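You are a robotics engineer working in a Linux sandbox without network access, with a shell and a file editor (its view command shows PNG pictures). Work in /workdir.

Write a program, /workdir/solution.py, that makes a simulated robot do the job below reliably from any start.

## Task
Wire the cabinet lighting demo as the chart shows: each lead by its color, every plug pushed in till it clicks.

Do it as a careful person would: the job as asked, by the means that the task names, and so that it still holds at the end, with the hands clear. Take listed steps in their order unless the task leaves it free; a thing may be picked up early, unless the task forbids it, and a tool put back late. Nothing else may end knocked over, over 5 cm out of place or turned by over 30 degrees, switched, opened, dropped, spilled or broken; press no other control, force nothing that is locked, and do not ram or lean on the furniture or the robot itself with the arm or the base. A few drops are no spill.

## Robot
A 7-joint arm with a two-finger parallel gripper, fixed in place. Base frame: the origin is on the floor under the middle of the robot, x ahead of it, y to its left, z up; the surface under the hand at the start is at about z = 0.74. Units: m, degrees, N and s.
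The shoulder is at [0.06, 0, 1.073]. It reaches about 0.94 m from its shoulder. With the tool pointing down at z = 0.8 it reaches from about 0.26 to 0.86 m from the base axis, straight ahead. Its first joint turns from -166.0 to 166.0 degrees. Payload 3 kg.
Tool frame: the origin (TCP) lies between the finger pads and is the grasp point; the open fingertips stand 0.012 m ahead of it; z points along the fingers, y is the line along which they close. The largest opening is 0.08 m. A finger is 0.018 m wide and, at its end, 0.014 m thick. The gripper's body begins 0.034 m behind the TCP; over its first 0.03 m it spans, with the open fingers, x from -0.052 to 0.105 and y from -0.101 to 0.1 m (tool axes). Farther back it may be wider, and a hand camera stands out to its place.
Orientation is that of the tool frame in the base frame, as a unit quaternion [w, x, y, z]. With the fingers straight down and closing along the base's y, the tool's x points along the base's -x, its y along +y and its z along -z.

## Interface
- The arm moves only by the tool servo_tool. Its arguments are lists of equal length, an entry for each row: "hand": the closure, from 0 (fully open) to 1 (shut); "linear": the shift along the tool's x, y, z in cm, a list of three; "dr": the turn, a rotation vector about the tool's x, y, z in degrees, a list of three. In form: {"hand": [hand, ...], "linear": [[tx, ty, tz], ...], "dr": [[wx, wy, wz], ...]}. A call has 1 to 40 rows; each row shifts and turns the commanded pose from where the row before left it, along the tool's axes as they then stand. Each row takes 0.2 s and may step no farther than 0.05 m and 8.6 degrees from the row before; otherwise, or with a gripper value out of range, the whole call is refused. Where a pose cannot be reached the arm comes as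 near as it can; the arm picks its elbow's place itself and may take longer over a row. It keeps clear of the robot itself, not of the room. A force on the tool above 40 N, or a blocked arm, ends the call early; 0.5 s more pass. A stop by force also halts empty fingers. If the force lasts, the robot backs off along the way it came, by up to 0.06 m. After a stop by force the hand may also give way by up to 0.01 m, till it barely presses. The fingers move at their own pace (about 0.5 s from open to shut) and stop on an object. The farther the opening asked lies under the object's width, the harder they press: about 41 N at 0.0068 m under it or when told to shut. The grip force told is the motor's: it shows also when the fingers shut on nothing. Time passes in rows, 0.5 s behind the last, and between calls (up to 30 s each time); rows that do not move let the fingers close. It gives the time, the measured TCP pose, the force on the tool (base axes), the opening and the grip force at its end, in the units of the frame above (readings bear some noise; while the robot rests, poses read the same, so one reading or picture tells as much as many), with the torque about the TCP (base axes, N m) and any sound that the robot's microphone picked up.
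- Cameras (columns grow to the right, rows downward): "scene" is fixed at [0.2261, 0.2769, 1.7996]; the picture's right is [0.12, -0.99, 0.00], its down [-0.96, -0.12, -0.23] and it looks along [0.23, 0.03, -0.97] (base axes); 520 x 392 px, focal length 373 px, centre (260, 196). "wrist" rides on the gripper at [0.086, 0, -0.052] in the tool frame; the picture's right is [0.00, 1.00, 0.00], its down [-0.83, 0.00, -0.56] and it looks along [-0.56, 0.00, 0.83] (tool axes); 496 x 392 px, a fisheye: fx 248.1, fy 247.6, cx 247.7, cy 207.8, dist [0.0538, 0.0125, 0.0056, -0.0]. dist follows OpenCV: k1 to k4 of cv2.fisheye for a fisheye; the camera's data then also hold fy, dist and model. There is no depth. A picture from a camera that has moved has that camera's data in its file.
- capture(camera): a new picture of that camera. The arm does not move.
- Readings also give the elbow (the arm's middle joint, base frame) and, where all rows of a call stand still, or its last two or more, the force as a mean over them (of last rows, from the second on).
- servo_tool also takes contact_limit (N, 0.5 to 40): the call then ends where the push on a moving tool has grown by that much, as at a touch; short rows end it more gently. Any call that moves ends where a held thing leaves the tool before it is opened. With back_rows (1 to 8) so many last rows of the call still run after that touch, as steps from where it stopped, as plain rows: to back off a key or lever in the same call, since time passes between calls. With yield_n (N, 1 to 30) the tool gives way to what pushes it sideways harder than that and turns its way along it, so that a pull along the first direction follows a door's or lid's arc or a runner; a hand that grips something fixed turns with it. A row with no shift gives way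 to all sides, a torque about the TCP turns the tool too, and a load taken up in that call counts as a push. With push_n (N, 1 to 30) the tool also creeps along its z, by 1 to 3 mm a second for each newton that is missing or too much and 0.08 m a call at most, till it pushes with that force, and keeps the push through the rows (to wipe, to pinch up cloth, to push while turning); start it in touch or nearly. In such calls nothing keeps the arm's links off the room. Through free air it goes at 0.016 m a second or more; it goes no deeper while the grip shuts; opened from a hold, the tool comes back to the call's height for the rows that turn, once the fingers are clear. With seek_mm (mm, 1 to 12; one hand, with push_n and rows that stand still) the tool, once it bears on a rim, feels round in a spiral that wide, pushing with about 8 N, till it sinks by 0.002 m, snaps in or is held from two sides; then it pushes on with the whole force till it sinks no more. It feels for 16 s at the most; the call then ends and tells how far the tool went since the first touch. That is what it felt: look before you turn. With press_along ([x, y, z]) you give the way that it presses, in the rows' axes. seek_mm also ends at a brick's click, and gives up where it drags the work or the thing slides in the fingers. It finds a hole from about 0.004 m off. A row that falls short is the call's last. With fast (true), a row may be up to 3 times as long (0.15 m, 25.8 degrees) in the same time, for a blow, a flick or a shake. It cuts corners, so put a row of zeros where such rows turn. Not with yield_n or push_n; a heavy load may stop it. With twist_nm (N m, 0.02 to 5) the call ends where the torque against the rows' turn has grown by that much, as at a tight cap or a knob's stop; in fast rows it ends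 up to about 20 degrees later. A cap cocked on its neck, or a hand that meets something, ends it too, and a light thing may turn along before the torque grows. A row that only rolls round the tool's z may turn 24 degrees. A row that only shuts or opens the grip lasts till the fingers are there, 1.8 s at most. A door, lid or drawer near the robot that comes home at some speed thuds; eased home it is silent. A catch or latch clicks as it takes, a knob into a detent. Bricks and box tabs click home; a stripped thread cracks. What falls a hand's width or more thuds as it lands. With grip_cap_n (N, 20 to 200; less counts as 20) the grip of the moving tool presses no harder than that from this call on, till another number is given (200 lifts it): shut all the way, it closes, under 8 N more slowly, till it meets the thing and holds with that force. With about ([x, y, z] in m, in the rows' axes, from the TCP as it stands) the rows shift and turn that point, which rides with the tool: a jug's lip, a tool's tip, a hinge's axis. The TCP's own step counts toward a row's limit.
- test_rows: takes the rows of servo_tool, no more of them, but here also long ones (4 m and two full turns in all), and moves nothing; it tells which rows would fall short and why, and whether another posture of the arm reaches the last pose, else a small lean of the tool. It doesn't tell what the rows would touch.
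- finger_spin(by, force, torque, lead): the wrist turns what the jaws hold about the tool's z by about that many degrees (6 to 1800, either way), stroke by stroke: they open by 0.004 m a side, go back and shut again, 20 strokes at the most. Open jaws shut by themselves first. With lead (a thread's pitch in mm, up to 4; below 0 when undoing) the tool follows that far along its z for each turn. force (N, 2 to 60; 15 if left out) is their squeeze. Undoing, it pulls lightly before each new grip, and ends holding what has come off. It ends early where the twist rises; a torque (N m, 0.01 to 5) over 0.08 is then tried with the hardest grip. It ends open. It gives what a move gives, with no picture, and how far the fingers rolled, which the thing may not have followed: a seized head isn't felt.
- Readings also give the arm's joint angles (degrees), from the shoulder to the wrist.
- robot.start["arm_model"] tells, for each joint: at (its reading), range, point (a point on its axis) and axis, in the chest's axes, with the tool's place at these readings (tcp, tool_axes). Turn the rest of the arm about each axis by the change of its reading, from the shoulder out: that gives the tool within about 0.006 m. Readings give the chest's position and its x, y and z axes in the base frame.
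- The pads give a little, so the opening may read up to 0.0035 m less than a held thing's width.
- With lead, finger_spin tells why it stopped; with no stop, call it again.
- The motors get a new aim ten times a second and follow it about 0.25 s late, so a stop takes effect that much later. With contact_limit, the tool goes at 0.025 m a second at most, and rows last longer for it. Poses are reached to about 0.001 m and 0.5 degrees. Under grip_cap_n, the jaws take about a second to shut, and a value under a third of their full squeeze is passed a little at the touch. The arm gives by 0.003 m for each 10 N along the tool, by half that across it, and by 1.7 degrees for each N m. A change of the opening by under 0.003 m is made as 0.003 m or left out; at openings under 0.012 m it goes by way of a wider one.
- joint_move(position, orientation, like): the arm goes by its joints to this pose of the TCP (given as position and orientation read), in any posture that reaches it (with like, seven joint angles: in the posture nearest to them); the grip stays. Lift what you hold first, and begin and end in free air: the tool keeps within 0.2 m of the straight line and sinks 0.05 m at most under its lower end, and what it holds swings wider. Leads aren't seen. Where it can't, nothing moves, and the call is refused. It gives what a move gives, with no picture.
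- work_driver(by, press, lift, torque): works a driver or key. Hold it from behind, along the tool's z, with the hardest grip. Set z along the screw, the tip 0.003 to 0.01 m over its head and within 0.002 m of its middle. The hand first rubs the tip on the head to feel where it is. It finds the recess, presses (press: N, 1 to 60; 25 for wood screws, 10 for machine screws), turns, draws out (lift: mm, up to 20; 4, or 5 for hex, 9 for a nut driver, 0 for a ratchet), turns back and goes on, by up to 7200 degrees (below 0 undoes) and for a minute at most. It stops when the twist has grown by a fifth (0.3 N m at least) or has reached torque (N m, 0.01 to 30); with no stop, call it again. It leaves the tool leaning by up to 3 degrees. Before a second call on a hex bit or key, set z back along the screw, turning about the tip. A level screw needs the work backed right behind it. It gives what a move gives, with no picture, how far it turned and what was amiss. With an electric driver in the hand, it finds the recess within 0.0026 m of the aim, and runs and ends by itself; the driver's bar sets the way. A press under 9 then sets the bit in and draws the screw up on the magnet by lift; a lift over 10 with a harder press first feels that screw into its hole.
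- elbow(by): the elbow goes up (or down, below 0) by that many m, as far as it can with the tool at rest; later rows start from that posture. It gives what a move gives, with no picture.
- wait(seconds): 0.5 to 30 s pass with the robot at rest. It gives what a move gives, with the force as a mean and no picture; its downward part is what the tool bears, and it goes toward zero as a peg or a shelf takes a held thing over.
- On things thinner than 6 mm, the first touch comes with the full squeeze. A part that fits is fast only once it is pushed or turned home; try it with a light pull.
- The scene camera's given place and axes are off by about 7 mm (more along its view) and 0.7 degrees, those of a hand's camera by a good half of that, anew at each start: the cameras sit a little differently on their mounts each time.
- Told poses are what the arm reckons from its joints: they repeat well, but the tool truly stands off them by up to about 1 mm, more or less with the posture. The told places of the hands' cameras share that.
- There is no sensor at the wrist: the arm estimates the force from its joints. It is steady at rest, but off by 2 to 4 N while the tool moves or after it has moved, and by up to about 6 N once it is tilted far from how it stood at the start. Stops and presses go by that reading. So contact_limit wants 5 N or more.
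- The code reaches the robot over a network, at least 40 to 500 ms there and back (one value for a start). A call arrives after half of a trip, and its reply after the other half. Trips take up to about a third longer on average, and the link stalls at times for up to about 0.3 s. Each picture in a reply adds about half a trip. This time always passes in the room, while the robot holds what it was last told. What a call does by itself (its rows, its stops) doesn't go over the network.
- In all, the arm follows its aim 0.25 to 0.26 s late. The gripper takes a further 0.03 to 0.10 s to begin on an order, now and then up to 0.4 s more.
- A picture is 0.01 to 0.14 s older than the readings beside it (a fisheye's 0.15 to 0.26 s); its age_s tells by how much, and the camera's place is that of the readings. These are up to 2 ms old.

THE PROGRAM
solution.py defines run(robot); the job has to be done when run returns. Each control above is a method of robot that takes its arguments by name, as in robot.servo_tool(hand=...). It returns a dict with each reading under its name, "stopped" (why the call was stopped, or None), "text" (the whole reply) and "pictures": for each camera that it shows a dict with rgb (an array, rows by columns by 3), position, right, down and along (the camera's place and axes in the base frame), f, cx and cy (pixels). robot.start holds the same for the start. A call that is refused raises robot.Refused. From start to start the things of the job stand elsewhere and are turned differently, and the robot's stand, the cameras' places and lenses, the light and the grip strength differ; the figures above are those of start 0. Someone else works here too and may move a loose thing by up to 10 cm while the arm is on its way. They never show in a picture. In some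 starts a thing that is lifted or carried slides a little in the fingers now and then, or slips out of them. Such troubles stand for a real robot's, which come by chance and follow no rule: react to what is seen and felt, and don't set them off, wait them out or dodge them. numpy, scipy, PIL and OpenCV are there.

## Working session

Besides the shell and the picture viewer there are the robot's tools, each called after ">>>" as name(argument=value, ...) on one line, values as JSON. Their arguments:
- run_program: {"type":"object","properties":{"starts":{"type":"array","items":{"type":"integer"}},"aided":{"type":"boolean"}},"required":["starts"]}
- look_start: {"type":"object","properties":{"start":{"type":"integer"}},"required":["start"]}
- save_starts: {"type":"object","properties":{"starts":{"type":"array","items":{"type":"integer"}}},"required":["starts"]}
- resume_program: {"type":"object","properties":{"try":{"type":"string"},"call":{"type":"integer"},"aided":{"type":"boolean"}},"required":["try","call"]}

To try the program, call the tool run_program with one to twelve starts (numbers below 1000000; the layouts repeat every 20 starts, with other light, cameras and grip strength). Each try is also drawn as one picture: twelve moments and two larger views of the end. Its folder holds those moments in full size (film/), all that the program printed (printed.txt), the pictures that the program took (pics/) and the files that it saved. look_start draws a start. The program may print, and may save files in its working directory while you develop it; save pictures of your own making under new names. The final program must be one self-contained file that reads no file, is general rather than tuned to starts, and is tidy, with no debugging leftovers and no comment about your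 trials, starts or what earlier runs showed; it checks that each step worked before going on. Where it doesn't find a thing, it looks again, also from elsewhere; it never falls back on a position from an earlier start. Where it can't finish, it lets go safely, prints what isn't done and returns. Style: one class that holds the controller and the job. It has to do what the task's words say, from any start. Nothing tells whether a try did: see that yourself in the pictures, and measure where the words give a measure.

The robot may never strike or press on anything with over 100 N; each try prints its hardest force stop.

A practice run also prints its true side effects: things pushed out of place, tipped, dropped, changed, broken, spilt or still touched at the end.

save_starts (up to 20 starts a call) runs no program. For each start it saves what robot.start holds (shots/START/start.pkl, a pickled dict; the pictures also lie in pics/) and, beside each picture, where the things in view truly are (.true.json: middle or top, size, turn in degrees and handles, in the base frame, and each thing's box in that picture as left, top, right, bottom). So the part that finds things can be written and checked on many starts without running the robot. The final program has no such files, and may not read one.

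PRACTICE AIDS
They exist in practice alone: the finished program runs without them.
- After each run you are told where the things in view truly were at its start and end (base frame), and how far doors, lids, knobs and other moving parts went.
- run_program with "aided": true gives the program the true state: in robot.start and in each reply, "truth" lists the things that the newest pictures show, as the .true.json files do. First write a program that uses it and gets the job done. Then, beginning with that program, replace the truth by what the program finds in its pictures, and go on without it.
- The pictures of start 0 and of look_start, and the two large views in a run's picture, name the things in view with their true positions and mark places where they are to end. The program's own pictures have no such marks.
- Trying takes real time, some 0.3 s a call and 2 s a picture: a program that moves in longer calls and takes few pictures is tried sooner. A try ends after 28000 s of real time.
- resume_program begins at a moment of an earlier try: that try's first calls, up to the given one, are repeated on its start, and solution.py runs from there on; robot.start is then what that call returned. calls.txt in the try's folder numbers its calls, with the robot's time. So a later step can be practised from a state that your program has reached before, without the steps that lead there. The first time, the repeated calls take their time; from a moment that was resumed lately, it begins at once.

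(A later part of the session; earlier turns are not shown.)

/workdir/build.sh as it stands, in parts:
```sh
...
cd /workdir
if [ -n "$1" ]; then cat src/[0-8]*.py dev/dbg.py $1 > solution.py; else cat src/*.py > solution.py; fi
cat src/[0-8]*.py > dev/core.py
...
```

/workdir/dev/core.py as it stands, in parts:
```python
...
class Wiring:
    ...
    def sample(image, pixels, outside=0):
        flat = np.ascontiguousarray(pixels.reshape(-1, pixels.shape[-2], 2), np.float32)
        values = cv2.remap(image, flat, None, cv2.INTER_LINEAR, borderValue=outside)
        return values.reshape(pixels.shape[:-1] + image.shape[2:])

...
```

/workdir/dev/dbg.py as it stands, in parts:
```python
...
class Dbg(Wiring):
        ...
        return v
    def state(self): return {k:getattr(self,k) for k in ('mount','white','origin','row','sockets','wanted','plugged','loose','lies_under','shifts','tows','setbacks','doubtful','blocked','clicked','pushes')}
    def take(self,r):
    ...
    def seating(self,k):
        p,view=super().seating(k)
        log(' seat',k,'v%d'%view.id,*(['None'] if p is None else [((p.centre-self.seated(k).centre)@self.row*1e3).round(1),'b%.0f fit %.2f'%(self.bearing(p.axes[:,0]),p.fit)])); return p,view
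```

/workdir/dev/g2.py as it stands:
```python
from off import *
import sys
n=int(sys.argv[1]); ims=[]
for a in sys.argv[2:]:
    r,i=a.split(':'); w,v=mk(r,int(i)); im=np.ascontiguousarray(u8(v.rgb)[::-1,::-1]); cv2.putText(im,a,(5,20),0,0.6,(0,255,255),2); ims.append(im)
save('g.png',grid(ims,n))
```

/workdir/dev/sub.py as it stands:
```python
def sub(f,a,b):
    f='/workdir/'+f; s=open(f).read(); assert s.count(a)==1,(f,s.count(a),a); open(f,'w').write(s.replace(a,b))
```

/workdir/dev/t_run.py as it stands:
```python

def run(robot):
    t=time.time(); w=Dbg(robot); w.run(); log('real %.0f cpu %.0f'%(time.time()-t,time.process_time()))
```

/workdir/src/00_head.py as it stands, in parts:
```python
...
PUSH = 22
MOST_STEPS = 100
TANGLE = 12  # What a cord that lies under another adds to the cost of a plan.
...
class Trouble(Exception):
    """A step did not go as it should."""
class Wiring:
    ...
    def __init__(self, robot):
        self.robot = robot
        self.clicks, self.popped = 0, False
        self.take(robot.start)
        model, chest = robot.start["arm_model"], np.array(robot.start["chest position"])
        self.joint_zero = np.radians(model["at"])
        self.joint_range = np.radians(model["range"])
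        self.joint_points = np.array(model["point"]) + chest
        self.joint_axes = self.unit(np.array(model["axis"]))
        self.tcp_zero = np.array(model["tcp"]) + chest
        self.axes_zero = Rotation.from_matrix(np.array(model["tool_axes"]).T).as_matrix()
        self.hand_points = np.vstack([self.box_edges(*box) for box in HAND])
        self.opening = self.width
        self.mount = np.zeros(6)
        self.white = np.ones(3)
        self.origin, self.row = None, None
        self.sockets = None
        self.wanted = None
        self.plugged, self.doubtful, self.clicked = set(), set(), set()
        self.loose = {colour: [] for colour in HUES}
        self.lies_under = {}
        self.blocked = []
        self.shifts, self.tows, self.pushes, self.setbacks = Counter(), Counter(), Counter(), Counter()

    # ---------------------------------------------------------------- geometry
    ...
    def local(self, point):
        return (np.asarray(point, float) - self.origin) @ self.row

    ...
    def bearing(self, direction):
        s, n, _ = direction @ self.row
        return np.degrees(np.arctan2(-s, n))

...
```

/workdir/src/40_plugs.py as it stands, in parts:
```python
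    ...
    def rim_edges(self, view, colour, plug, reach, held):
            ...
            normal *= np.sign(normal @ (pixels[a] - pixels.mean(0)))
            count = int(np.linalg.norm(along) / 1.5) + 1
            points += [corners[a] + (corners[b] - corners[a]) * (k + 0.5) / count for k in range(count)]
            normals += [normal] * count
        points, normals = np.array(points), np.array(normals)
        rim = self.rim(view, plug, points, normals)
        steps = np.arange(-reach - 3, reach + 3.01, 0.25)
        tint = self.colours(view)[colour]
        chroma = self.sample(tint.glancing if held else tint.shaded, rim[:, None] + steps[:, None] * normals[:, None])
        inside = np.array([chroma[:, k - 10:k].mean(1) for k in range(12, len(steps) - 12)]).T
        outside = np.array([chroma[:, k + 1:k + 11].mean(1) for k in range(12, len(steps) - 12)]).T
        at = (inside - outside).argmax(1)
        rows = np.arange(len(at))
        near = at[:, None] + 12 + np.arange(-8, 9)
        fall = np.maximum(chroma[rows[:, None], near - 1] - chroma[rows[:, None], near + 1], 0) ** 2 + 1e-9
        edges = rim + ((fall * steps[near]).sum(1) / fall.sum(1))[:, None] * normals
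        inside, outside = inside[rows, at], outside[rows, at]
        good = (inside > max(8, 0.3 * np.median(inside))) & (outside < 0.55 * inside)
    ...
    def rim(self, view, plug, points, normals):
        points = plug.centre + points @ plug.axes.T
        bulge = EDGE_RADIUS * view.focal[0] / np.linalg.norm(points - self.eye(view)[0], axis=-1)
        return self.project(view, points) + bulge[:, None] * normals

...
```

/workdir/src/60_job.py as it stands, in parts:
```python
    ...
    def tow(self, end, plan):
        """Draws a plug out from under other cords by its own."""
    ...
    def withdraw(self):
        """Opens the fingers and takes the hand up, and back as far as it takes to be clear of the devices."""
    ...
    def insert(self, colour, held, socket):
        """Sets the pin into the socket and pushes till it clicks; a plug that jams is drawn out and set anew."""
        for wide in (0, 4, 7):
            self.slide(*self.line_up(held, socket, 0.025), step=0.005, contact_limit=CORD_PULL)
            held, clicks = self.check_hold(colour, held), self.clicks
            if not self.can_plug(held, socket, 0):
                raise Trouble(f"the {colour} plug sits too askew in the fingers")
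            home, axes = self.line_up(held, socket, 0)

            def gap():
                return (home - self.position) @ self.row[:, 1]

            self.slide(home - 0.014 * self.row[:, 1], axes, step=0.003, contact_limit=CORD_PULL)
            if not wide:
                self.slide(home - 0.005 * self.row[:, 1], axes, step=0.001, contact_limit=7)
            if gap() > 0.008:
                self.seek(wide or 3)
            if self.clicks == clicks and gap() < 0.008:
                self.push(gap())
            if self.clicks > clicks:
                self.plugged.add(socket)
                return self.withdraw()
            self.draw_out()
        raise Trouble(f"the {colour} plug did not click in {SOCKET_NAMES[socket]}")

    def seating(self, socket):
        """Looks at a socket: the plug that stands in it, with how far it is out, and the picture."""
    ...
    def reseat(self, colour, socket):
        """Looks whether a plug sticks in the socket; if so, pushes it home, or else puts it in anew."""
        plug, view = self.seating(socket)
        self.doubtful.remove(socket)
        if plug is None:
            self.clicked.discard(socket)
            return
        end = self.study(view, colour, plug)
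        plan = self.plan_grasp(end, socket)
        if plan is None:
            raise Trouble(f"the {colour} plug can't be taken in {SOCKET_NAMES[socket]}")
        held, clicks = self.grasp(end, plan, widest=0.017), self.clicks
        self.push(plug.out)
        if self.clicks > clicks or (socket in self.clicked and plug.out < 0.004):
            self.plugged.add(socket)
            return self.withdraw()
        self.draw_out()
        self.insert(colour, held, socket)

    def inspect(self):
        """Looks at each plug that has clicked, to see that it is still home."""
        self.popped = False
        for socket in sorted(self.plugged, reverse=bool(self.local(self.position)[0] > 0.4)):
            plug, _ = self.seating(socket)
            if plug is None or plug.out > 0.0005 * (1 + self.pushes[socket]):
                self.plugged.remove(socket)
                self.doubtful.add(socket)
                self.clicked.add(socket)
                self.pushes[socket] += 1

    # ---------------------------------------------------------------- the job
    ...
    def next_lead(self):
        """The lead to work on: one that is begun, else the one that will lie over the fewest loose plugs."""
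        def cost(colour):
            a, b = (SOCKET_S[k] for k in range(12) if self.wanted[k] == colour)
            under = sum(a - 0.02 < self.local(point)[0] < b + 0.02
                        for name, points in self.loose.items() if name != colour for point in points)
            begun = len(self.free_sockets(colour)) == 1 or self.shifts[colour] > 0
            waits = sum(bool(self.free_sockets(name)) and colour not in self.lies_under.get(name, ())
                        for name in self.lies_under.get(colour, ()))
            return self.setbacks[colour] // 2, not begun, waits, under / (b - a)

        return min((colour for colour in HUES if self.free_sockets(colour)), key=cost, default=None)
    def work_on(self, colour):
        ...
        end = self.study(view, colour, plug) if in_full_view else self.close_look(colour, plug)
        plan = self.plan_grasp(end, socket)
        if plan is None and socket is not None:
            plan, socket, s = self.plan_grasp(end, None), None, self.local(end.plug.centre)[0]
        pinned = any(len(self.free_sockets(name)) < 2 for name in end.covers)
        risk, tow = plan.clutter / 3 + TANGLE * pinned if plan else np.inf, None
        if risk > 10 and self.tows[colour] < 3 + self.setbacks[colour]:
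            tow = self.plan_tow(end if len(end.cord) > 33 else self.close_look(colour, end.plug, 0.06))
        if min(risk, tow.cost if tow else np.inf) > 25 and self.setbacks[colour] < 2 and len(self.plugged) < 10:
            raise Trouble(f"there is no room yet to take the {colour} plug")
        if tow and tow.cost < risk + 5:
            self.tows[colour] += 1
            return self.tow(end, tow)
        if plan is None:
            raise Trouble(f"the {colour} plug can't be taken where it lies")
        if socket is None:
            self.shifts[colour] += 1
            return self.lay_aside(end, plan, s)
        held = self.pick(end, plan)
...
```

View /workdir/dev/g.png

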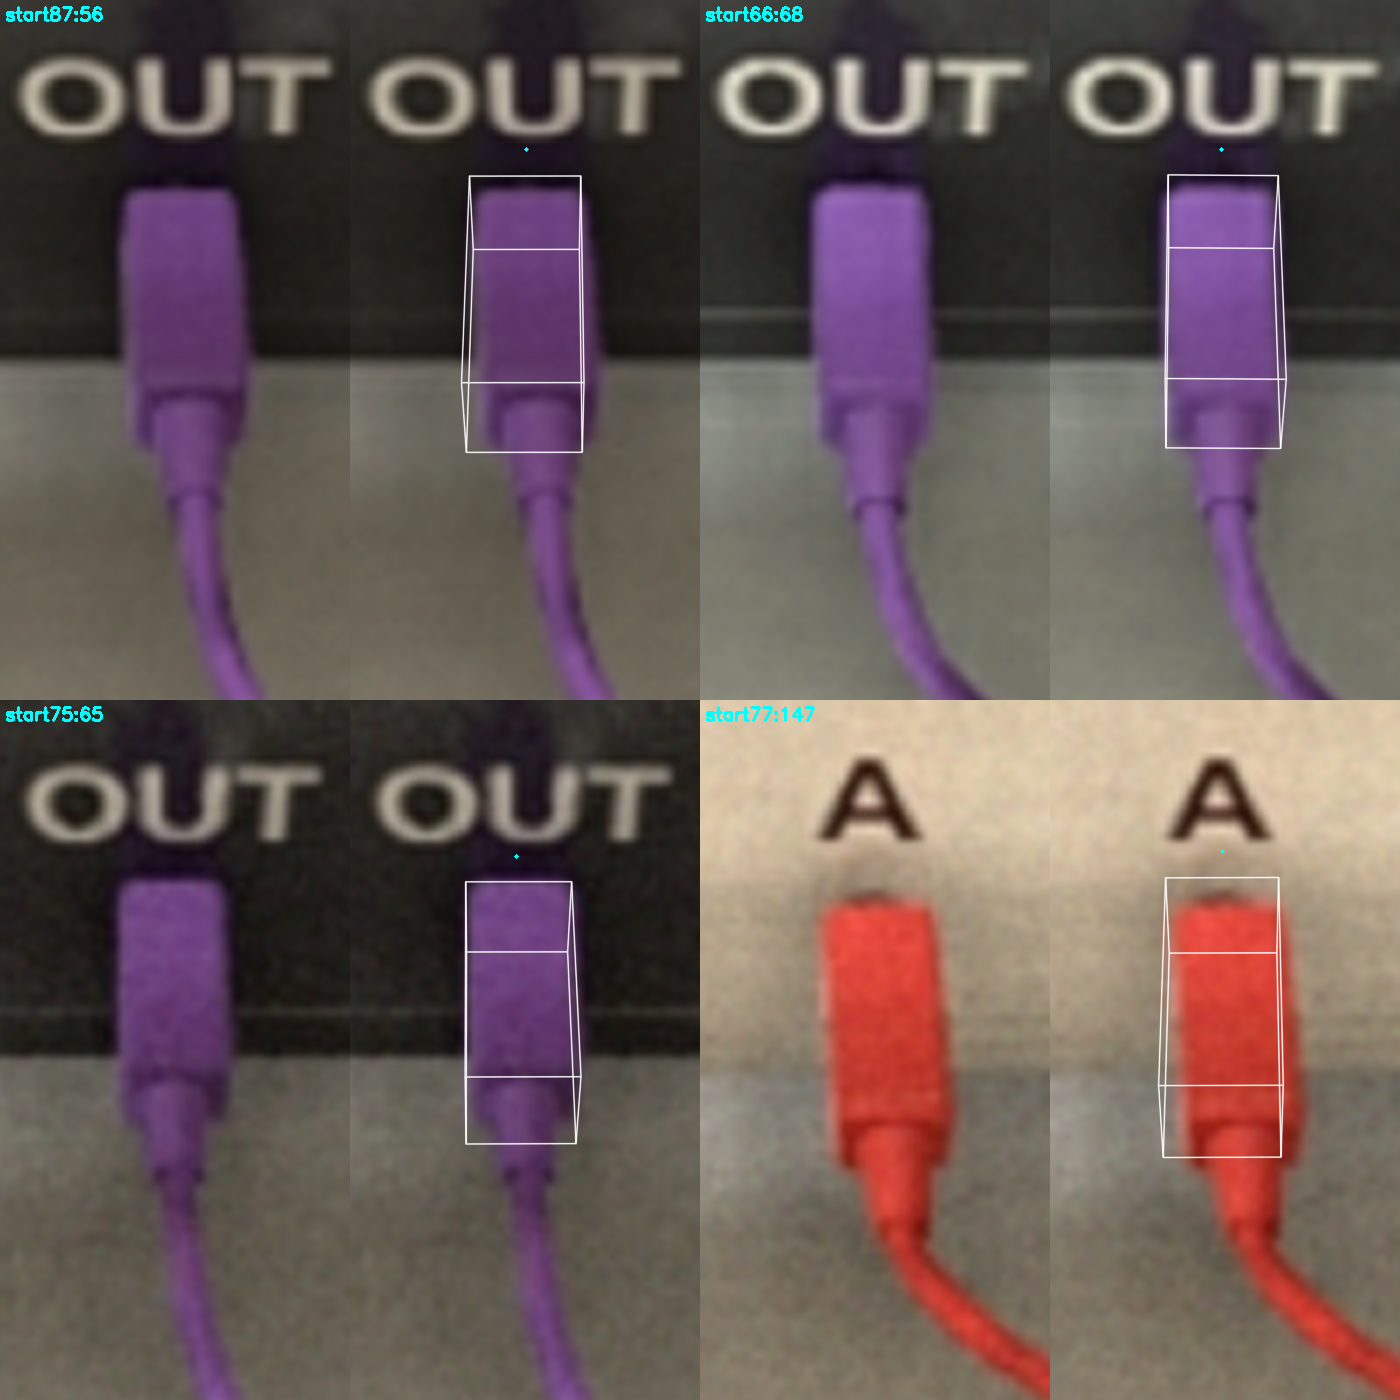

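```bash
cd /workdir && cut -c1-170 runs/019_start77/log.txt | grep -v "  seat\|^ seat" | sed -n 1,175p
```

```text
row 0.84 [0.293 0.711 0.74 ] 45.0
row 0.99 [0.279 0.725 0.74 ] 45.0
chart [('pyypoorgbbrg', 89)]
adjust 0.07 [5, 7, 5, 7, 4, 4, 3] [-2.6 -0.5  3.7 -7.3 -3.4  1. ] [0.2823 0.7219 0.74  ] 44.97
adjust 0.07 [5, 7, 6, 7, 4, 4, 3] [-2.7 -0.6  3.8 -7.8 -3.2  1.1] [0.2823 0.7219 0.74  ] 44.96
scan () v13 {'r': [[0.7, -0.13], [0.77, -0.18]], 'o': [[0.4, -0.12], [0.32, -0.12]], 'y': [[0.18, -0.17], [0.1, -0.17]], 'g': [[0.43, -0.09], [0.36, -0.07]], 'b': [[0.57,
BLUE t60 v14 (0.571 -0.170 b15 f0.89 s1.00) (0.649 -0.150 b14 f0.89 s0.99)
RED t64 v15 (0.703 -0.127 b-40 f0.88 s1.00) (0.766 -0.177 b-38 f0.88 s1.00)
BLUE t68 v16 (0.571 -0.170 b15 f0.88 s1.00) (0.649 -0.150 b14 f0.88 s1.00)
 take (0.571 -0.170 b15 f0.88 s1.00) v16 -> 8 cord 35 {} clut 0 tilt 15 back 5 sw 0 op 26
  hover v17 [ 0.6 -0.1 -0.6] [1. 1. 0.] fit 0.88
  shut w11.2 h16.6
  hold v18 d [0.8 1.5 1.4] [-0.2 -1.9  0. ] fit 0.83 w 0.0112 F [-1.  0. -1.]
  STOP t101 row 11: the force on the tool changed by as much as was ask w 0.0112 F [-1.6, -0.3, 0.3] [ 0.577 -0.026  0.04 ]
  push [-0.4  3.1 -0.2] -> [-0.4 11.3 -0.3] 4.5s [ -5. -19.   5.] OK
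BLUE t112 v19 (0.672 -0.136 b-14 f0.88 s0.98)
 take (0.672 -0.136 b-14 f0.88 s0.98) v19 -> 9 cord 40 {'red': 26} clut 108 tilt 20 back 13 sw -12 op 24
 tow ('41.4 op16', array([ 0.578, -0.239,  0.013]), array([-0.051,  0.074,  0.003]), array([ 0.638, -0.214,  0.006]))
*** Trying again: there is no room yet to take the blue plug.
BLUE t123 v21 (0.672 -0.136 b-14 f0.88 s0.98)
 take (0.672 -0.136 b-14 f0.88 s0.98) v21 -> 9 cord 40 {'red': 27} clut 90 tilt 20 back 13 sw -12 op 24
 tow ('41.8 op16', array([ 0.578, -0.239,  0.013]), array([-0.048,  0.076,  0.003]), array([ 0.638, -0.214,  0.006]))
*** Trying again: there is no room yet to take the blue plug.
RED t129 v22 (0.703 -0.127 b-40 f0.87 s1.00) (0.766 -0.177 b-38 f0.88 s1.00)
 take (0.766 -0.177 b-38 f0.88 s1.00) v22 -> 10 cord 40 {} clut 0 tilt 20 back 5 sw 0 op 26
  hover v23 [ 0.3 -0.  -0.8] [-2.  0. -1.] fit 0.88
  shut w11.2 h15.7
  hold v24 d [-0.3  1.4  1.4] [ 0.1 -1.2 -0.4] fit 0.84 w 0.0112 F [-1. -1. -0.]
  STOP t160 row 7: the force on the tool changed by as much as was aske w 0.0112 F [-1.0, -0.1, -1.5] [ 0.737 -0.027  0.04 ]
  seek [-0.   1.1  0.6] -> [-0.  10.2  0.4] 3.9s [ -2. -10.   0.] OK
RED t171 v25 (0.704 -0.124 b-50 f0.88 s0.99)
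 take (0.704 -0.124 b-50 f0.88 s0.99) v25 -> 6 cord 40 {'blue': 10} clut 4 tilt 15 back 2 sw 0 op 26
 tow ('19.2 op16', array([ 0.654, -0.22 ,  0.013]), array([0.117, 0.027, 0.003]), array([ 0.652, -0.217,  0.006]))
  hover v26 [-0.5 -0.5  0.8] [-0.  4.  1.] fit 0.86
  STOP t183 row 11: the force on the tool changed by as much as was ask w 0.0273 F [-0.1, 0.4, 0.0] [ 0.704 -0.126  0.019]
  shut w11.2 h19.1
  hold v27 d [ 1.5  1.2 -0.7] [-0.  -0.1 -0.2] fit 0.79 w 0.0112 F [-1.  1. -1.]
  STOP t212 row 19: the force on the tool changed by as much as was ask w 0.0112 F [-2.2, 0.8, 0.5] [ 0.489 -0.016  0.043]
  push [ 0.1  2.7 -0.1] -> [ 0.4 10.2 -0.2] 4.4s [-2. -1.  0.] OK
GREEN t220 v28 (0.357 -0.069 b-13 f0.89 s1.00) (0.434 -0.094 b-10 f0.89 s0.99)
 take (0.434 -0.094 b-10 f0.89 s0.99) v28 -> None cord 31 {} clut 2 tilt 15 back 9 sw -12 op 31
 aside 0.557
  hover v29 [ 0.4  0.1 -0.9] [-1.  1. -1.] fit 0.83
  shut w11.2 h16.0
GREEN t254 v30 (0.359 -0.066 b13 f0.91 s1.00) (0.553 -0.074 b-19 f0.88 s0.99)
 take (0.360 -0.066 b12 f0.88 s0.98) v31 -> 7 cord 40 {'orange': 34} clut 0 tilt 15 back 5 sw 0 op 26
  hover v32 [ 0.5  0.1 -0.7] [-0.  1. -1.] fit 0.87
  shut w11.2 h15.3
  hold v33 d [-0.9  1.3  1.5] [-0.  -0.7 -0.1] fit 0.82 w 0.0112 F [-2.  1. -0.]
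  STOP t292 row 7: the force on the tool changed by as much as was aske w 0.0112 F [-0.8, 0.0, -0.4] [ 0.533 -0.027  0.039]
  seek [-0.4  0.6  0.5] -> [-0.   9.9 -0. ] 9.1s [-1. -8.  0.] OK
GREEN t309 v34 (0.556 -0.073 b2 f0.88 s0.93)
 take (0.556 -0.073 b2 f0.88 s0.93) v34 -> 11 cord 40 {} clut 36 tilt 20 back 2 sw 0 op 19
 tow ('45.3 op16', array([ 0.556, -0.155,  0.013]), array([-0.11 , -0.048,  0.003]), array([ 0.522, -0.17 ,  0.006]))
  hover v35 [ 0.2  0.2 -0.5] [-1.  1.  0.] fit 0.80
  STOP t321 row 11: the force on the tool changed by as much as was ask w 0.019 F [-0.4, 1.0, 0.3] [ 0.557 -0.075  0.018]
  shut w11.2 h18.4
  hold v36 d [0.1 1.5 1.6] [-0.1  0.8  0.3] fit 0.83 w 0.0112 F [-2. -0. -1.]
  STOP t351 row 18: the force on the tool changed by as much as was ask w 0.0112 F [-2.2, 1.0, 1.9] [ 0.791 -0.016  0.041]
  push [-0.5  3.2  0.1] -> [-0.3 10.  -0.2] 4.4s [-2. -1.  2.] OK
ORANGE t361 v37 (0.405 -0.146 b67 f0.90 s1.00) (0.509 -0.099 b76 f0.82 s0.89)
 take (0.507 -0.099 b75 f0.81 s0.85) v38 -> 5 cord 40 {'green': 15} clut 183 tilt 15 back 13 sw -12 op 31
 tow ('41.8 op16', array([ 0.619, -0.19 ,  0.013]), array([-0.023, -0.102,  0.003]), array([ 0.602, -0.134,  0.006]))
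*** Trying again: there is no room yet to take the orange plug.
ORANGE t378 v41 (0.405 -0.146 b67 f0.88 s1.00) (0.508 -0.099 b76 f0.83 s0.86)
 take (0.508 -0.099 b76 f0.83 s0.86) v41 -> 5 cord 40 {'green': 15} clut 173 tilt 15 back 13 sw -12 op 31
 tow ('47.3 op16', array([ 0.621, -0.187,  0.013]), array([-0.022, -0.103,  0.003]), array([ 0.603, -0.131,  0.006]))
*** Trying again: there is no room yet to take the orange plug.
PURPLE t385 v42 (0.160 -0.055 b-24 f0.89 s1.00) (0.234 -0.086 b-23 f0.88 s0.99)
 take (0.234 -0.086 b-23 f0.88 s0.99) v42 -> 3 cord 35 {} clut 0 tilt 15 back 5 sw 0 op 26
  hover v43 [ 0.3  0.2 -0.6] [-1.  2. -0.] fit 0.88
  shut w11.2 h15.3
  hold v44 d [-0.   1.6  0.9] [-0.  -0.5 -0.1] fit 0.78 w 0.0112 F [-0.  1. -1.]
  push [-0.1  3.1 -0. ] -> [-0.3 11.1 -0.2] 4.5s [  0. -22.   6.] OK
PURPLE t427 v45 (0.164 -0.055 b-2 f0.88 s0.99)
 take (0.164 -0.055 b-2 f0.88 s0.99) v45 -> 0 cord 40 {} clut 0 tilt 15 back 5 sw 0 op 26
  hover v46 [ 0.2  0.6 -0.1] [-0.  0. -1.] fit 0.64
  shut w11.2 h15.5
  hold v47 d [ 0.   1.5 -0.3] [ 0.1 -2.6 -0. ] fit 0.80 w 0.0112 F [-1.  1. -0.]
  STOP t458 row 10: the force on the tool changed by as much as was ask w 0.0112 F [-2.3, 0.5, -0.3] [ 0.071 -0.025  0.04 ]
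  STOP t462 row 18: the force on the tool changed by as much as was ask w 0.0112 F [-0.7, 1.5, -1.3] [ 0.071 -0.018  0.04 ]
  push [-0.4  3.1 -0.3] -> [-0.5 10.4 -0.4] 4.3s [-2.  1. -1.] OK
YELLOW t468 v48 (0.099 -0.172 b1 f0.89 s1.00) (0.180 -0.169 b4 f0.88 s0.93)
 take (0.180 -0.169 b4 f0.88 s0.93) v48 -> None cord 37 {} clut 0 tilt 15 back 5 sw 0 op 26
 aside 0.235
  hover v49 [-0.5  0.4  0.7] [-0.  4. -1.] fit 0.84
  shut w11.2 h15.7
  nose
YELLOW t505 v50 (0.100 -0.170 b20 f0.90 s1.00) (0.234 -0.101 b0 f0.89 s1.00)
 take (0.101 -0.170 b21 f0.82 s1.00) v51 -> 1 cord 40 {} clut 0 tilt 15 back 5 sw 0 op 26
  hover v52 [-0.1  0.3 -0. ] [ 0.  2. -1.] fit 0.75
  shut w11.2 h16.3
  hold v53 d [ 0.3  1.3 -0.3] [-0.1 -0.5  0. ] fit 0.88 w 0.0112 F [-1.  1. -1.]
  STOP t540 row 11: the force on the tool changed by as much as was ask w 0.0112 F [-0.8, -0.5, -0.5] [ 0.166 -0.025  0.04 ]
  push [-0.1  4.3 -0.1] -> [-0.  11.2 -0.3] 4.2s [  1. -16.   4.] OK
YELLOW t551 v54 (0.237 -0.097 b-4 f0.81 s1.00)
 take (0.237 -0.097 b-4 f0.81 s1.00) v54 -> 2 cord 40 {} clut 0 tilt 15 back 5 sw 0 op 26
  hover v55 [-0.1  0.  -0.1] [-0.  3.  0.] fit 0.80
  shut w11.2 h15.5
  hold v56 d [0.5 1.3 0.3] [-0.3  0.5  0.1] fit 0.85 w 0.0112 F [-1.  1.  0.]
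  push [0.  4.1 0.1] -> [-0.2 11.2 -0.1] 4.3s [  1. -19.   3.] OK
BLUE t598 v58 (0.476 -0.080 b73 f0.76 s0.96)
 take (0.477 -0.080 b77 f0.86 s0.97) v59 -> 9 cord 40 {'red': 28, 'orange': 22, 'green': 25} None
 take (0.477 -0.080 b77 f0.86 s0.97) v59 -> None cord 40 {'red': 28, 'orange': 22, 'green': 25} None
 tow ('180.8 op16', array([ 0.582, -0.122,  0.013]), array([ 0.113, -0.04 ,  0.003]), array([ 0.586, -0.123,  0.006]))
  STOP t613 row 11: the force on the tool changed by as much as was ask w 0.0161 F [-0.3, 1.8, 1.6] [ 0.582 -0.122  0.016]
  STOP t620 row 11: the force on the tool changed by as much as was ask w 0.0242 F [1.1, 2.2, 2.0] [ 0.581 -0.121  0.016]
*** Trying again: the fingers met something on their way down.
BLUE t634 v61 (0.478 -0.080 b78 f0.86 s0.98)
 take (0.478 -0.080 b78 f0.86 s0.98) v61 -> 9 cord 40 {'red': 28, 'orange': 21} None
 take (0.478 -0.080 b78 f0.86 s0.98) v61 -> None cord 40 {'red': 28, 'orange': 21} None
 tow ('192.5 op16', array([ 0.581, -0.123,  0.013]), array([ 0.11 , -0.048,  0.003]), array([ 0.585, -0.125,  0.006]))
  STOP t645 row 10: the force on the tool changed by as much as was ask w 0.0161 F [0.4, 1.1, 2.4] [ 0.581 -0.123  0.016]
  STOP t653 row 11: the force on the tool changed by as much as was ask w 0.0242 F [0.4, 1.0, 1.3] [ 0.581 -0.123  0.016]
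*** Trying again: the fingers met something on their way down.
ORANGE t669 v64 (0.406 -0.146 b67 f0.88 s1.00) (0.509 -0.100 b78 f0.85 s0.88)
 take (0.509 -0.100 b78 f0.85 s0.88) v64 -> 5 cord 40 {'green': 15} clut 167 tilt 15 back 13 sw -25 op 36
 tow ('49.4 op16', array([ 0.618, -0.189,  0.013]), array([-0.026, -0.102,  0.003]), array([ 0.604, -0.132,  0.006]))
  STOP t680 row 11: the force on the tool changed by as much as was ask w 0.0161 F [-1.0, 1.6, 1.9] [ 0.618 -0.189  0.016]
  STOP t687 row 11: the force on the tool changed by as much as was ask w 0.0242 F [-0.1, 2.3, 1.8] [ 0.618 -0.189  0.016]
*** Trying again: the fingers met something on their way down.
ORANGE t702 v67 (0.406 -0.146 b67 f0.88 s1.00) (0.509 -0.100 b77 f0.89 s0.88)
 take (0.509 -0.100 b77 f0.89 s0.88) v67 -> 5 cord 40 {'green': 15} clut 166 tilt 15 back 13 sw -12 op 31
 tow ('63.2 op16', array([ 0.618, -0.189,  0.013]), array([-0.028, -0.101,  0.003]), array([ 0.603, -0.132,  0.006]))
  STOP t713 row 11: the force on the tool changed by as much as was ask w 0.0161 F [-1.1, 2.4, 3.4] [ 0.618 -0.188  0.016]
  STOP t722 row 11: the force on the tool changed by as much as was ask w 0.0242 F [-0.4, 1.6, 1.2] [ 0.619 -0.189  0.016]
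*** Trying again: the fingers met something on their way down.
BLUE t734 v69 (0.478 -0.079 b77 f0.88 s0.98)
 take (0.478 -0.079 b77 f0.88 s0.98) v69 -> 9 cord 40 {'red': 29, 'orange': 21} None
 take (0.478 -0.079 b77 f0.88 s0.98) v69 -> None cord 40 {'red': 29, 'orange': 21} None
 tow ('199.8 op16', array([ 0.569, -0.112,  0.013]), array([0.12 , 0.002, 0.003]), array([ 0.59 , -0.111,  0.006]))
  STOP t746 row 10: the force on the tool changed by as much as was ask w 0.0161 F [-0.2, 1.8, 2.7] [ 0.569 -0.111  0.019]
  STOP t753 row 9: the force on the tool changed by as much as was aske w 0.0242 F [-0.2, 1.9, 2.7] [ 0.57  -0.111  0.019]
*** Trying again: the fingers met something on their way down.
BLUE t766 v71 (0.477 -0.079 b76 f0.86 s0.98)
 take (0.477 -0.079 b76 f0.86 s0.98) v71 -> 9 cord 40 {'red': 29, 'orange': 21} None
 take (0.477 -0.079 b76 f0.86 s0.98) v71 -> None cord 40 {'red': 29, 'orange': 21} None
 tow ('200.1 op16', array([ 0.593, -0.133,  0.013]), array([0.118, 0.023, 0.003]), array([ 0.583, -0.126,  0.006]))
  STOP t777 row 11: the force on the tool changed by as much as was ask w 0.0161 F [-1.1, 2.0, 0.7] [ 0.592 -0.133  0.016]
  shut w3.4 h16.1
  STOP t782 row 8: the force on the tool changed by as much as was aske w 0.0036 F [0.3, 5.4, 0.5] [ 0.617 -0.126  0.016]
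BLUE t790 v72 (0.500 -0.065 b64 f0.78 s0.91)
 take (0.501 -0.065 b67 f0.81 s0.90) v73 -> 9 cord 25 {'green': 20} None
 take (0.501 -0.065 b67 f0.81 s0.90) v73 -> None cord 25 {'green': 20} None
 tow ('170.1 op16', array([ 0.603, -0.114,  0.013]), array([ 0.119, -0.013,  0.003]), array([ 0.607, -0.114,  0.006]))
  STOP t807 row 10: the force on the tool changed by as much as was ask w 0.0166 F [0.8, 0.7, 1.7] [ 0.603 -0.113  0.019]
  shut w3.1 h16.0
  STOP t818 row 5: the force on the tool changed by as much as was aske w 0.0034 F [-0.6, 4.0, 1.1] [ 0.614 -0.112  0.016]
BLUE t825 v75 (0.504 -0.071 b67 f0.79 s0.91)
 take (0.504 -0.071 b70 f0.83 s0.90) v76 -> 9 cord 19 {} None
 take (0.504 -0.071 b70 f0.83 s0.90) v76 -> None cord 19 {} None
 tow ('174.5 op20', array([ 0.573, -0.096,  0.013]), array([ 0.119, -0.011,  0.003]), array([ 0.619, -0.101,  0.006]))
  STOP t843 row 8: the force on the tool changed by as much as was aske w 0.0203 F [-0.3, 1.2, 1.2] [ 0.574 -0.096  0.021]
  STOP t850 row 10: the force on the tool changed by as much as was ask w 0.0283 F [-0.4, 1.5, 2.5] [ 0.574 -0.096  0.019]
*** Trying again: the fingers met something on their way down.
ORANGE t864 v80 (0.431 -0.150 b71 f0.88 s1.00) (0.533 -0.093 b71 f0.84 s0.87)
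 take (0.431 -0.150 b71 f0.88 s1.00) v80 -> 4 cord 40 {} clut 0 tilt 15 back 5 sw 0 op 26
  hover v81 [-0.5  0.4  1. ] [-1.  6. -0.] fit 0.84
  shut w11.2 h16.6
  hold v82 d [ 0.4  1.  -0.4] [-0.2 -0.3  0.1] fit 0.87 w 0.0112 F [-2.  2. -0.]
  STOP t900 row 8: the force on the tool changed by as much as was aske w 0.0112 F [-0.7, 0.2, -0.2] [ 0.353 -0.027  0.04 ]
  seek [0.3 1.9 0.4] -> [ 0.3 11.1  0.3] 4.2s [-1. -9.  1.] OK
ORANGE t912 v83 (0.533 -0.092 b73 f0.83 s0.88)
 take (0.533 -0.092 b73 f0.83 s0.88) v83 -> 5 cord 40 {'green': 6} clut 189 tilt 15 back 5 sw -25 op 29
 tow ('10.9 op16', array([ 0.547, -0.156,  0.013]), array([-0.12 ,  0.003,  0.003]), array([ 0.551, -0.154,  0.006]))
  shut w2.1 h13.3
ORANGE t940 v84 (0.546 -0.092 b-34 f0.81 s0.93)
 take (0.546 -0.093 b-35 f0.45 s0.89) v85 -> 5 cord 40 {} clut 58 tilt 15 back 2 sw 0 op 19
 tow ('2.3 op16', array([ 0.528, -0.121,  0.013]), array([-0.025, -0.038,  0.003]), array([ 0.523, -0.129,  0.006]))
  shut w2.3 h12.9
ORANGE t966 v86 (0.519 -0.130 b-22 f0.88 s1.00)
 take (0.519 -0.130 b-22 f0.88 s1.00) v86 -> 5 cord 40 {} clut 0 tilt 15 back 5 sw 0 op 26
  hover v87 [-0.1 -0.  -0.2] [-1.  0. -0.] fit 0.87
  shut w11.2 h16.0
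  hold v88 d [0.7 1.5 0.1] [ 0.  -2.1 -0.2] fit 0.88 w 0.0112 F [-1.  1. -1.]
```

```bash
cd /workdir && cut -c1-150 runs/019_start77/log.txt | grep -v "  seat\|^ seat" | sed -n 176,260p; cd dev; python3 g2.py 3 019_start77:16 019_start77:19 019_start77:25 019_start77:30 019_start77:38 019_start77:59
```

```text
  STOP t996 row 8: the force on the tool changed by as much as was aske w 0.0112 F [-1.2, 1.4, -0.9] [ 0.445 -0.028  0.04 ]
  seek [-0.2  1.6  0.3] -> [-0.2 11.  -0.3] 5.2s [-2. -9.  0.] OK
BLUE t1013 v90 (0.502 -0.067 b63 f0.76 s0.90)
 take (0.502 -0.067 b63 f0.76 s0.90) v90 -> 9 cord 40 {'red': 34, 'green': 31} None
 take (0.502 -0.067 b63 f0.76 s0.90) v90 -> None cord 40 {'red': 34, 'green': 31} None
 tow ('89.8 op24', array([ 0.54 , -0.085,  0.013]), array([ 0.016, -0.089,  0.003]), array([ 0.548, -0.131,  0.006]))
  shut w3.1 h12.7
  STOP t1028 row 3: the force on the tool changed by as much as was aske w 0.0031 F [1.8, 2.8, -0.2] [ 0.54  -0.089  0.017]
BLUE t1035 v91 (0.513 -0.060 b46 f0.64 s0.66)
 take (0.512 -0.060 b43 f0.77 s0.62) v92 -> 9 cord 40 {'red': 33, 'green': 29} clut 154 tilt 20 back 13 sw -12 op 24
 tow ('69.1 op20', array([ 0.541, -0.091,  0.013]), array([-0.015, -0.104,  0.003]), array([ 0.532, -0.153,  0.006]))
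  hover v93 [ 0.4  0.  -0.4] [-1.  2. -1.] fit 0.58
  STOP t1052 row 11: the force on the tool changed by as much as was ask w 0.0242 F [-0.5, 0.7, 0.8] [ 0.52  -0.07   0.018]
  HEARD t1052 pop
  shut w11.2 h17.8
  nose
  STOP t1065 row 10: the force on the tool changed by as much as was ask w 0.0112 F [-2.2, 3.8, -1.1] [ 0.643 -0.069  0.059]
*** Trying again: the plug was stopped on its way.
  HEARD t1076 pop
scan (0, -0.13) v118 {'r': [[0.49, -0.05]], 'o': [], 'y': [], 'g': [[0.55, -0.04]], 'b': [[0.62, -0.08]], 'p': []}
GREEN t1163 v119 (0.547 -0.042 b48 f0.89 s0.90)
 take (0.547 -0.042 b48 f0.89 s0.90) v119 -> 7 cord 40 {'red': 0, 'blue': 26} None
 take (0.547 -0.042 b48 f0.89 s0.90) v119 -> None cord 40 {'red': 0, 'blue': 26} None
 tow ('114.2 op16', array([ 0.656, -0.124,  0.013]), array([ 0.046, -0.038,  0.003]), array([ 0.591, -0.08 ,  0.006]))
*** Trying again: there is no room yet to take the green plug.
GREEN t1174 v121 (0.547 -0.042 b49 f0.89 s0.90)
 take (0.547 -0.042 b49 f0.89 s0.90) v121 -> 7 cord 40 {'red': 0, 'blue': 26} None
 take (0.547 -0.042 b49 f0.89 s0.90) v121 -> None cord 40 {'red': 0, 'blue': 26} None
 tow ('111.7 op16', array([ 0.662, -0.13 ,  0.013]), array([ 0.054, -0.027,  0.003]), array([ 0.591, -0.08 ,  0.006]))
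*** Trying again: there is no room yet to take the green plug.
RED t1184 v123 (0.488 -0.052 b51 f0.90 s1.00)
 take (0.488 -0.052 b51 f0.90 s1.00) v123 -> 6 cord 40 {} clut 0 tilt 25 back 5 sw -25 op 36
  hover v124 [ 0.5  0.3 -0.8] [ 1.  2. -2.] fit 0.82
  shut w11.2 h17.6
  hold v125 d [0.5 1.3 1.5] [ 0.1 -1.5 -0.3] fit 0.88 w 0.0112 F [-0.  0. -0.]
  STOP t1212 row 9: the force on the tool changed by as much as was aske w 0.0112 F [0.9, 0.8, -1.7] [ 0.49  -0.027  0.041]
  seek [ 0.2  1.6 -0. ] -> [-0.  10.9 -0. ] 3.9s [-1. -9.  0.] OK
GREEN t1226 v127 (0.546 -0.042 b47 f0.85 s0.95)
 take (0.546 -0.042 b47 f0.85 s0.95) v127 -> 7 cord 40 {'red': 2, 'blue': 25} None
 take (0.546 -0.042 b47 f0.85 s0.95) v127 -> None cord 40 {'red': 2, 'blue': 25} None
 tow ('135.3 op16', array([ 0.653, -0.128,  0.013]), array([ 0.115, -0.036,  0.003]), array([ 0.635, -0.118,  0.006]))
  STOP t1238 row 9: the force on the tool changed by as much as was aske w 0.0161 F [0.5, 1.2, 1.8] [ 0.652 -0.127  0.019]
  STOP t1245 row 11: the force on the tool changed by as much as was ask w 0.0242 F [-0.2, 2.5, 2.8] [ 0.653 -0.127  0.016]
*** Trying again: the fingers met something on their way down.
GREEN t1257 v129 (0.547 -0.041 b45 f0.88 s0.96)
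 take (0.547 -0.041 b45 f0.88 s0.96) v129 -> 7 cord 38 {'red': 3, 'blue': 23} None
 take (0.547 -0.041 b45 f0.88 s0.96) v129 -> None cord 38 {'red': 3, 'blue': 23} None
 tow ('138.1 op16', array([ 0.644, -0.124,  0.013]), array([ 0.114, -0.037,  0.003]), array([ 0.634, -0.118,  0.006]))
  STOP t1268 row 9: the force on the tool changed by as much as was aske w 0.0161 F [1.2, 1.6, 2.0] [ 0.644 -0.123  0.019]
  shut w4.7 h13.2
  STOP t1285 row 9: the force on the tool changed by as much as was aske w 0.0047 F [-0.6, 5.8, 1.0] [ 0.675 -0.133  0.016]
GREEN t1293 v130 (0.555 -0.077 b56 f0.84 s0.93)
 take (0.555 -0.077 b59 f0.76 s0.88) v131 -> 7 cord 40 {'blue': 24} clut 133 tilt 25 back 13 sw 0 op 19
 tow ('89.5 op16', array([ 0.584, -0.095,  0.013]), array([ 0.069, -0.098,  0.003]), array([ 0.634, -0.166,  0.006]))
  hover v132 [-0.3  0.5  0.7] [ 2.  6. -2.] fit 0.62
  STOP t1312 row 10: the force on the tool changed by as much as was ask w 0.0177 F [0.6, 2.1, 2.3] [ 0.567 -0.084  0.021]
  shut w10.7 h21.4
  hold v133 d [ 1.   1.4 -0.1] [ 0.1  2.4 -0.2] fit 0.80 w 0.0107 F [-1.  1. -2.]
  push [0.3 3.3 0.2] -> [ 0.2 11.8  0. ] 4.6s [ -3. -20.   5.] OK
BLUE t1350 v135 (0.592 -0.070 b43 f0.77 s0.87)
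 take (0.592 -0.070 b43 f0.77 s0.87) v135 -> 9 cord 36 {'red': 13} clut 85 tilt 20 back 2 sw -12 op 24
 tow ('7.2 op16', array([ 0.64 , -0.166,  0.013]), array([-0.1  , -0.032,  0.003]), array([ 0.641, -0.154,  0.006]))
  shut w1.8 h13.0
BLUE t1375 v136 (0.596 -0.096 b34 f0.78 s0.86)
 take (0.596 -0.097 b35 f0.77 s0.86) v137 -> 9 cord 40 {'red': 6} clut 116 tilt 20 back 13 sw 0 op 19
 tow ('3.6 op16', array([ 0.609, -0.157,  0.013]), array([-0.025, -0.071,  0.003]), array([ 0.608, -0.161,  0.006]))
  shut w2.3 h13.9
BLUE t1402 v138 (0.608 -0.150 b-7 f0.70 s0.72)
 take (0.608 -0.150 b-7 f0.70 s0.72) v138 -> 9 cord 40 {'red': -6} clut 75 tilt 20 back 13 sw 0 op 19
 tow ('1.4 op16', array([ 0.602, -0.183,  0.013]), array([-0.006, -0.029,  0.003]), array([ 0.604, -0.175,  0.006]))
  shut w2.1 h12.6
BLUE t1423 v139 (0.607 -0.175 b-19 f0.89 s0.93)
 take (0.607 -0.175 b-19 f0.89 s0.93) v139 -> 9 cord 40 {} clut 0 tilt 20 back 5 sw 0 op 26
  hover v140 [ 0.5  0.  -0.8] [1. 1. 0.] fit 0.82
  shut w11.2 h16.2
  nose
  hold v141 d [0.8 1.2 1.1] [-0.3  4.1 -0.1] fit 0.71 w 0.0112 F [-0.  1. -1.]
  push [ 0.2  4.1 -0.8] -> [ 0.1 11.5 -0.8] 4.3s [ -5. -19.   3.] OK
 take (0.489 -0.016 b4 f0.88 s0.00) v154 -> 6 cord 1 {} clut 70 tilt 10 back 2 sw 0 op 26
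  hover v155 [-0.9  0.2  0.7] [-1.  2. -0.] fit 0.87
  shut w11.2 h39.9
  nose
  STOP t1527 row 13: the force on the tool changed by as much as was ask w 0.0112 F [-0.7, 0.6, -0.7] [ 0.491 -0.017  0.04 ]
  push [0.7 6.9 0.9] -> [0.8 8.9 0.6] 3.4s [-1. -0. -1.] NO SNAP
 take (0.576 -0.015 b0 f0.89 s0.00) v156 -> 8 cord 34 {'red': 15} clut 49 tilt 15 back 5 sw 0 op 26
```

View /workdir/dev/g.png

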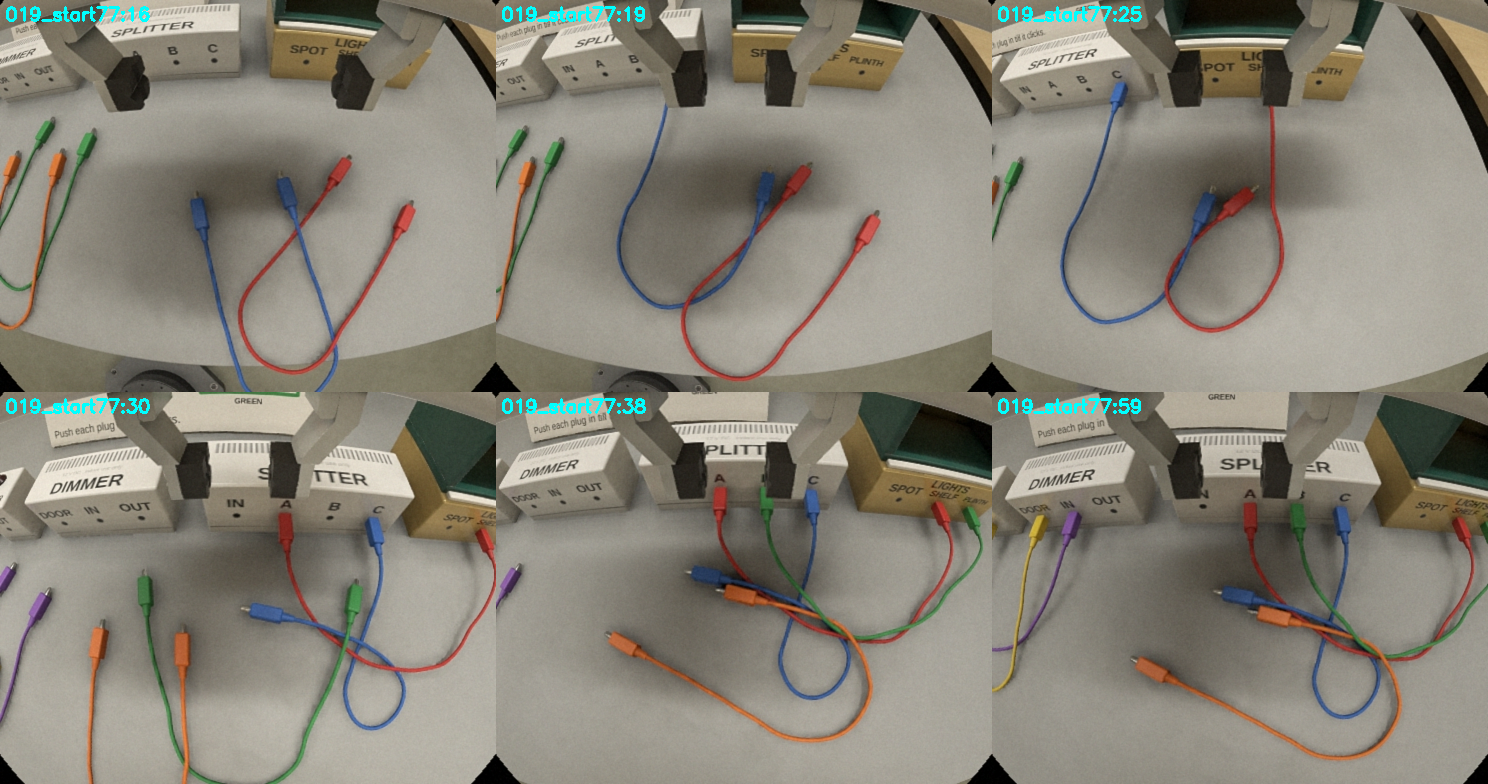

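```bash
cd /workdir && cp -r src dev/src_019 && python3 - <<'E'
import sys; sys.path.insert(0,'dev')
from sub import sub
sub('src/40_plugs.py','''        chroma = self.sample(tint.glancing if held else tint.shaded, rim[:, None] + steps[:, None] * normals[:, None])
''','''        tint = tint.glancing if held else tint.shaded if self.local(plug.centre)[2] < 0.02 else tint.chroma
        chroma = self.sample(tint, rim[:, None] + steps[:, None] * normals[:, None])
''')
sub('src/60_job.py','''            if self.clicks > clicks:
                self.plugged.add(socket)
                return self.withdraw()
''','''            if self.clicks > clicks:
                return self.release(socket)
''')
sub('src/60_job.py','''plug.out < 0.004):
            self.plugged.add(socket)
            return self.withdraw()
''','''plug.out < 0.004):
            return self.release(socket)
''')
sub('src/60_job.py','''    def inspect(self):
        """Looks at each plug that has clicked, to see that it is still home."""
        self.popped = False
        for socket in sorted(self.plugged, reverse=bool(self.local(self.position)[0] > 0.4)):
            plug, _ = self.seating(socket)
            if plug is None or plug.out > 0.0005 * (1 + self.pushes[socket]):
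                self.plugged.remove(socket)
                self.doubtful.add(socket)
                self.clicked.add(socket)
                self.pushes[socket] += 1
''','''    def release(self, socket):
        """Lets go of a plug that has clicked, and makes sure of it."""
        self.plugged.add(socket)
        self.clicked.add(socket)
        self.withdraw()
        self.confirm(socket)

    def confirm(self, socket):
        """Looks whether a plug is home and stands no farther out than it did; if not, it is due again."""
        plug, _ = self.seating(socket)
        if plug is not None and plug.out < self.deepest[socket] + 0.0007 * (1 + self.pushes[socket]):
            self.deepest[socket] = min(self.deepest[socket], plug.out)
        else:
            self.plugged.remove(socket)
            self.doubtful.add(socket)
            self.pushes[socket] += 1

    def inspect(self):
        """Looks at each plug that has clicked, to see that it is still home."""
        self.popped = False
        for socket in sorted(self.plugged, reverse=bool(self.local(self.position)[0] > 0.4)):
            self.confirm(socket)
''')
sub('src/00_head.py','''        self.loose = {colour''','''        self.deepest = np.full(12, 0.0006)
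        self.loose = {colour''')
sub('src/00_head.py','''        self.lies_under = {}
''','''        self.lies_under, self.put_off = {}, {}
''')
sub('src/00_head.py','MOST_STEPS = 100','MOST_STEPS = 140')
sub('src/60_job.py','''        self.blocked = []

    def cord_grasps''','''        self.blocked, self.put_off = [], {}

    def cord_grasps''')
sub('src/60_job.py','''            return self.setbacks[colour] // 2, not begun, waits, under / (b - a)
''','''            turn = self.setbacks[colour] // 2 + (colour in self.put_off)
            return turn, self.put_off.get(colour, 0), not begun, waits, under / (b - a)
''')
sub('src/60_job.py','''        if min(risk, tow.cost if tow else np.inf) > 25 and self.setbacks[colour] < 2 and len(self.plugged) < 10:
            raise Trouble(f"there is no room yet to take the {colour} plug")
''','''        least = min(risk, tow.cost if tow else np.inf)
        if least > 25 and colour not in self.put_off:
            self.put_off[colour] = least
            if self.next_lead() != colour:
                return
''')
s=open('dev/dbg.py').read()
s=s.replace("'clicked','pushes')","'clicked','pushes','put_off','deepest')")
s=s.replace("""'b%.0f fit %.2f'%(self.bearing(p.axes[:,0]),p.fit)]))""","""'b%.0f fit %.2f'%(self.bearing(p.axes[:,0]),p.fit),'rel %.2f'%((p.out-self.deepest[k])*1e3)]))""")
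open('dev/dbg.py','w').write(s)
E
./build.sh dev/t_run.py && echo ok; cat dev/t_drop.py
```

```text
ok

class Drop(Dbg):
    rng=None; drops=0
    def carry(self,position,axes):
        if self.rng is None: self.rng=np.random.default_rng(int(abs(self.origin[0])*1e7)%100000)
        if self.drops<4 and self.rng.random()<0.3:
            self.drops+=1; share=self.rng.choice([0.0,0.4,0.8,1.0,1.0])
            if share: super().carry(*self.between((self.position,self.axes),(position,axes),share))
            log('DROP at',share,self.local(self.position).round(3))
            Wiring.grip(self,0.03); self.robot.wait(seconds=0.5); Wiring.grip(self,0)
            raise Trouble('dropped on purpose')
        return super().carry(position,axes)
def run(robot):
    t=time.time(); w=Drop(robot); w.run(); log('real %.0f cpu %.0f'%(time.time()-t,time.process_time()))
```

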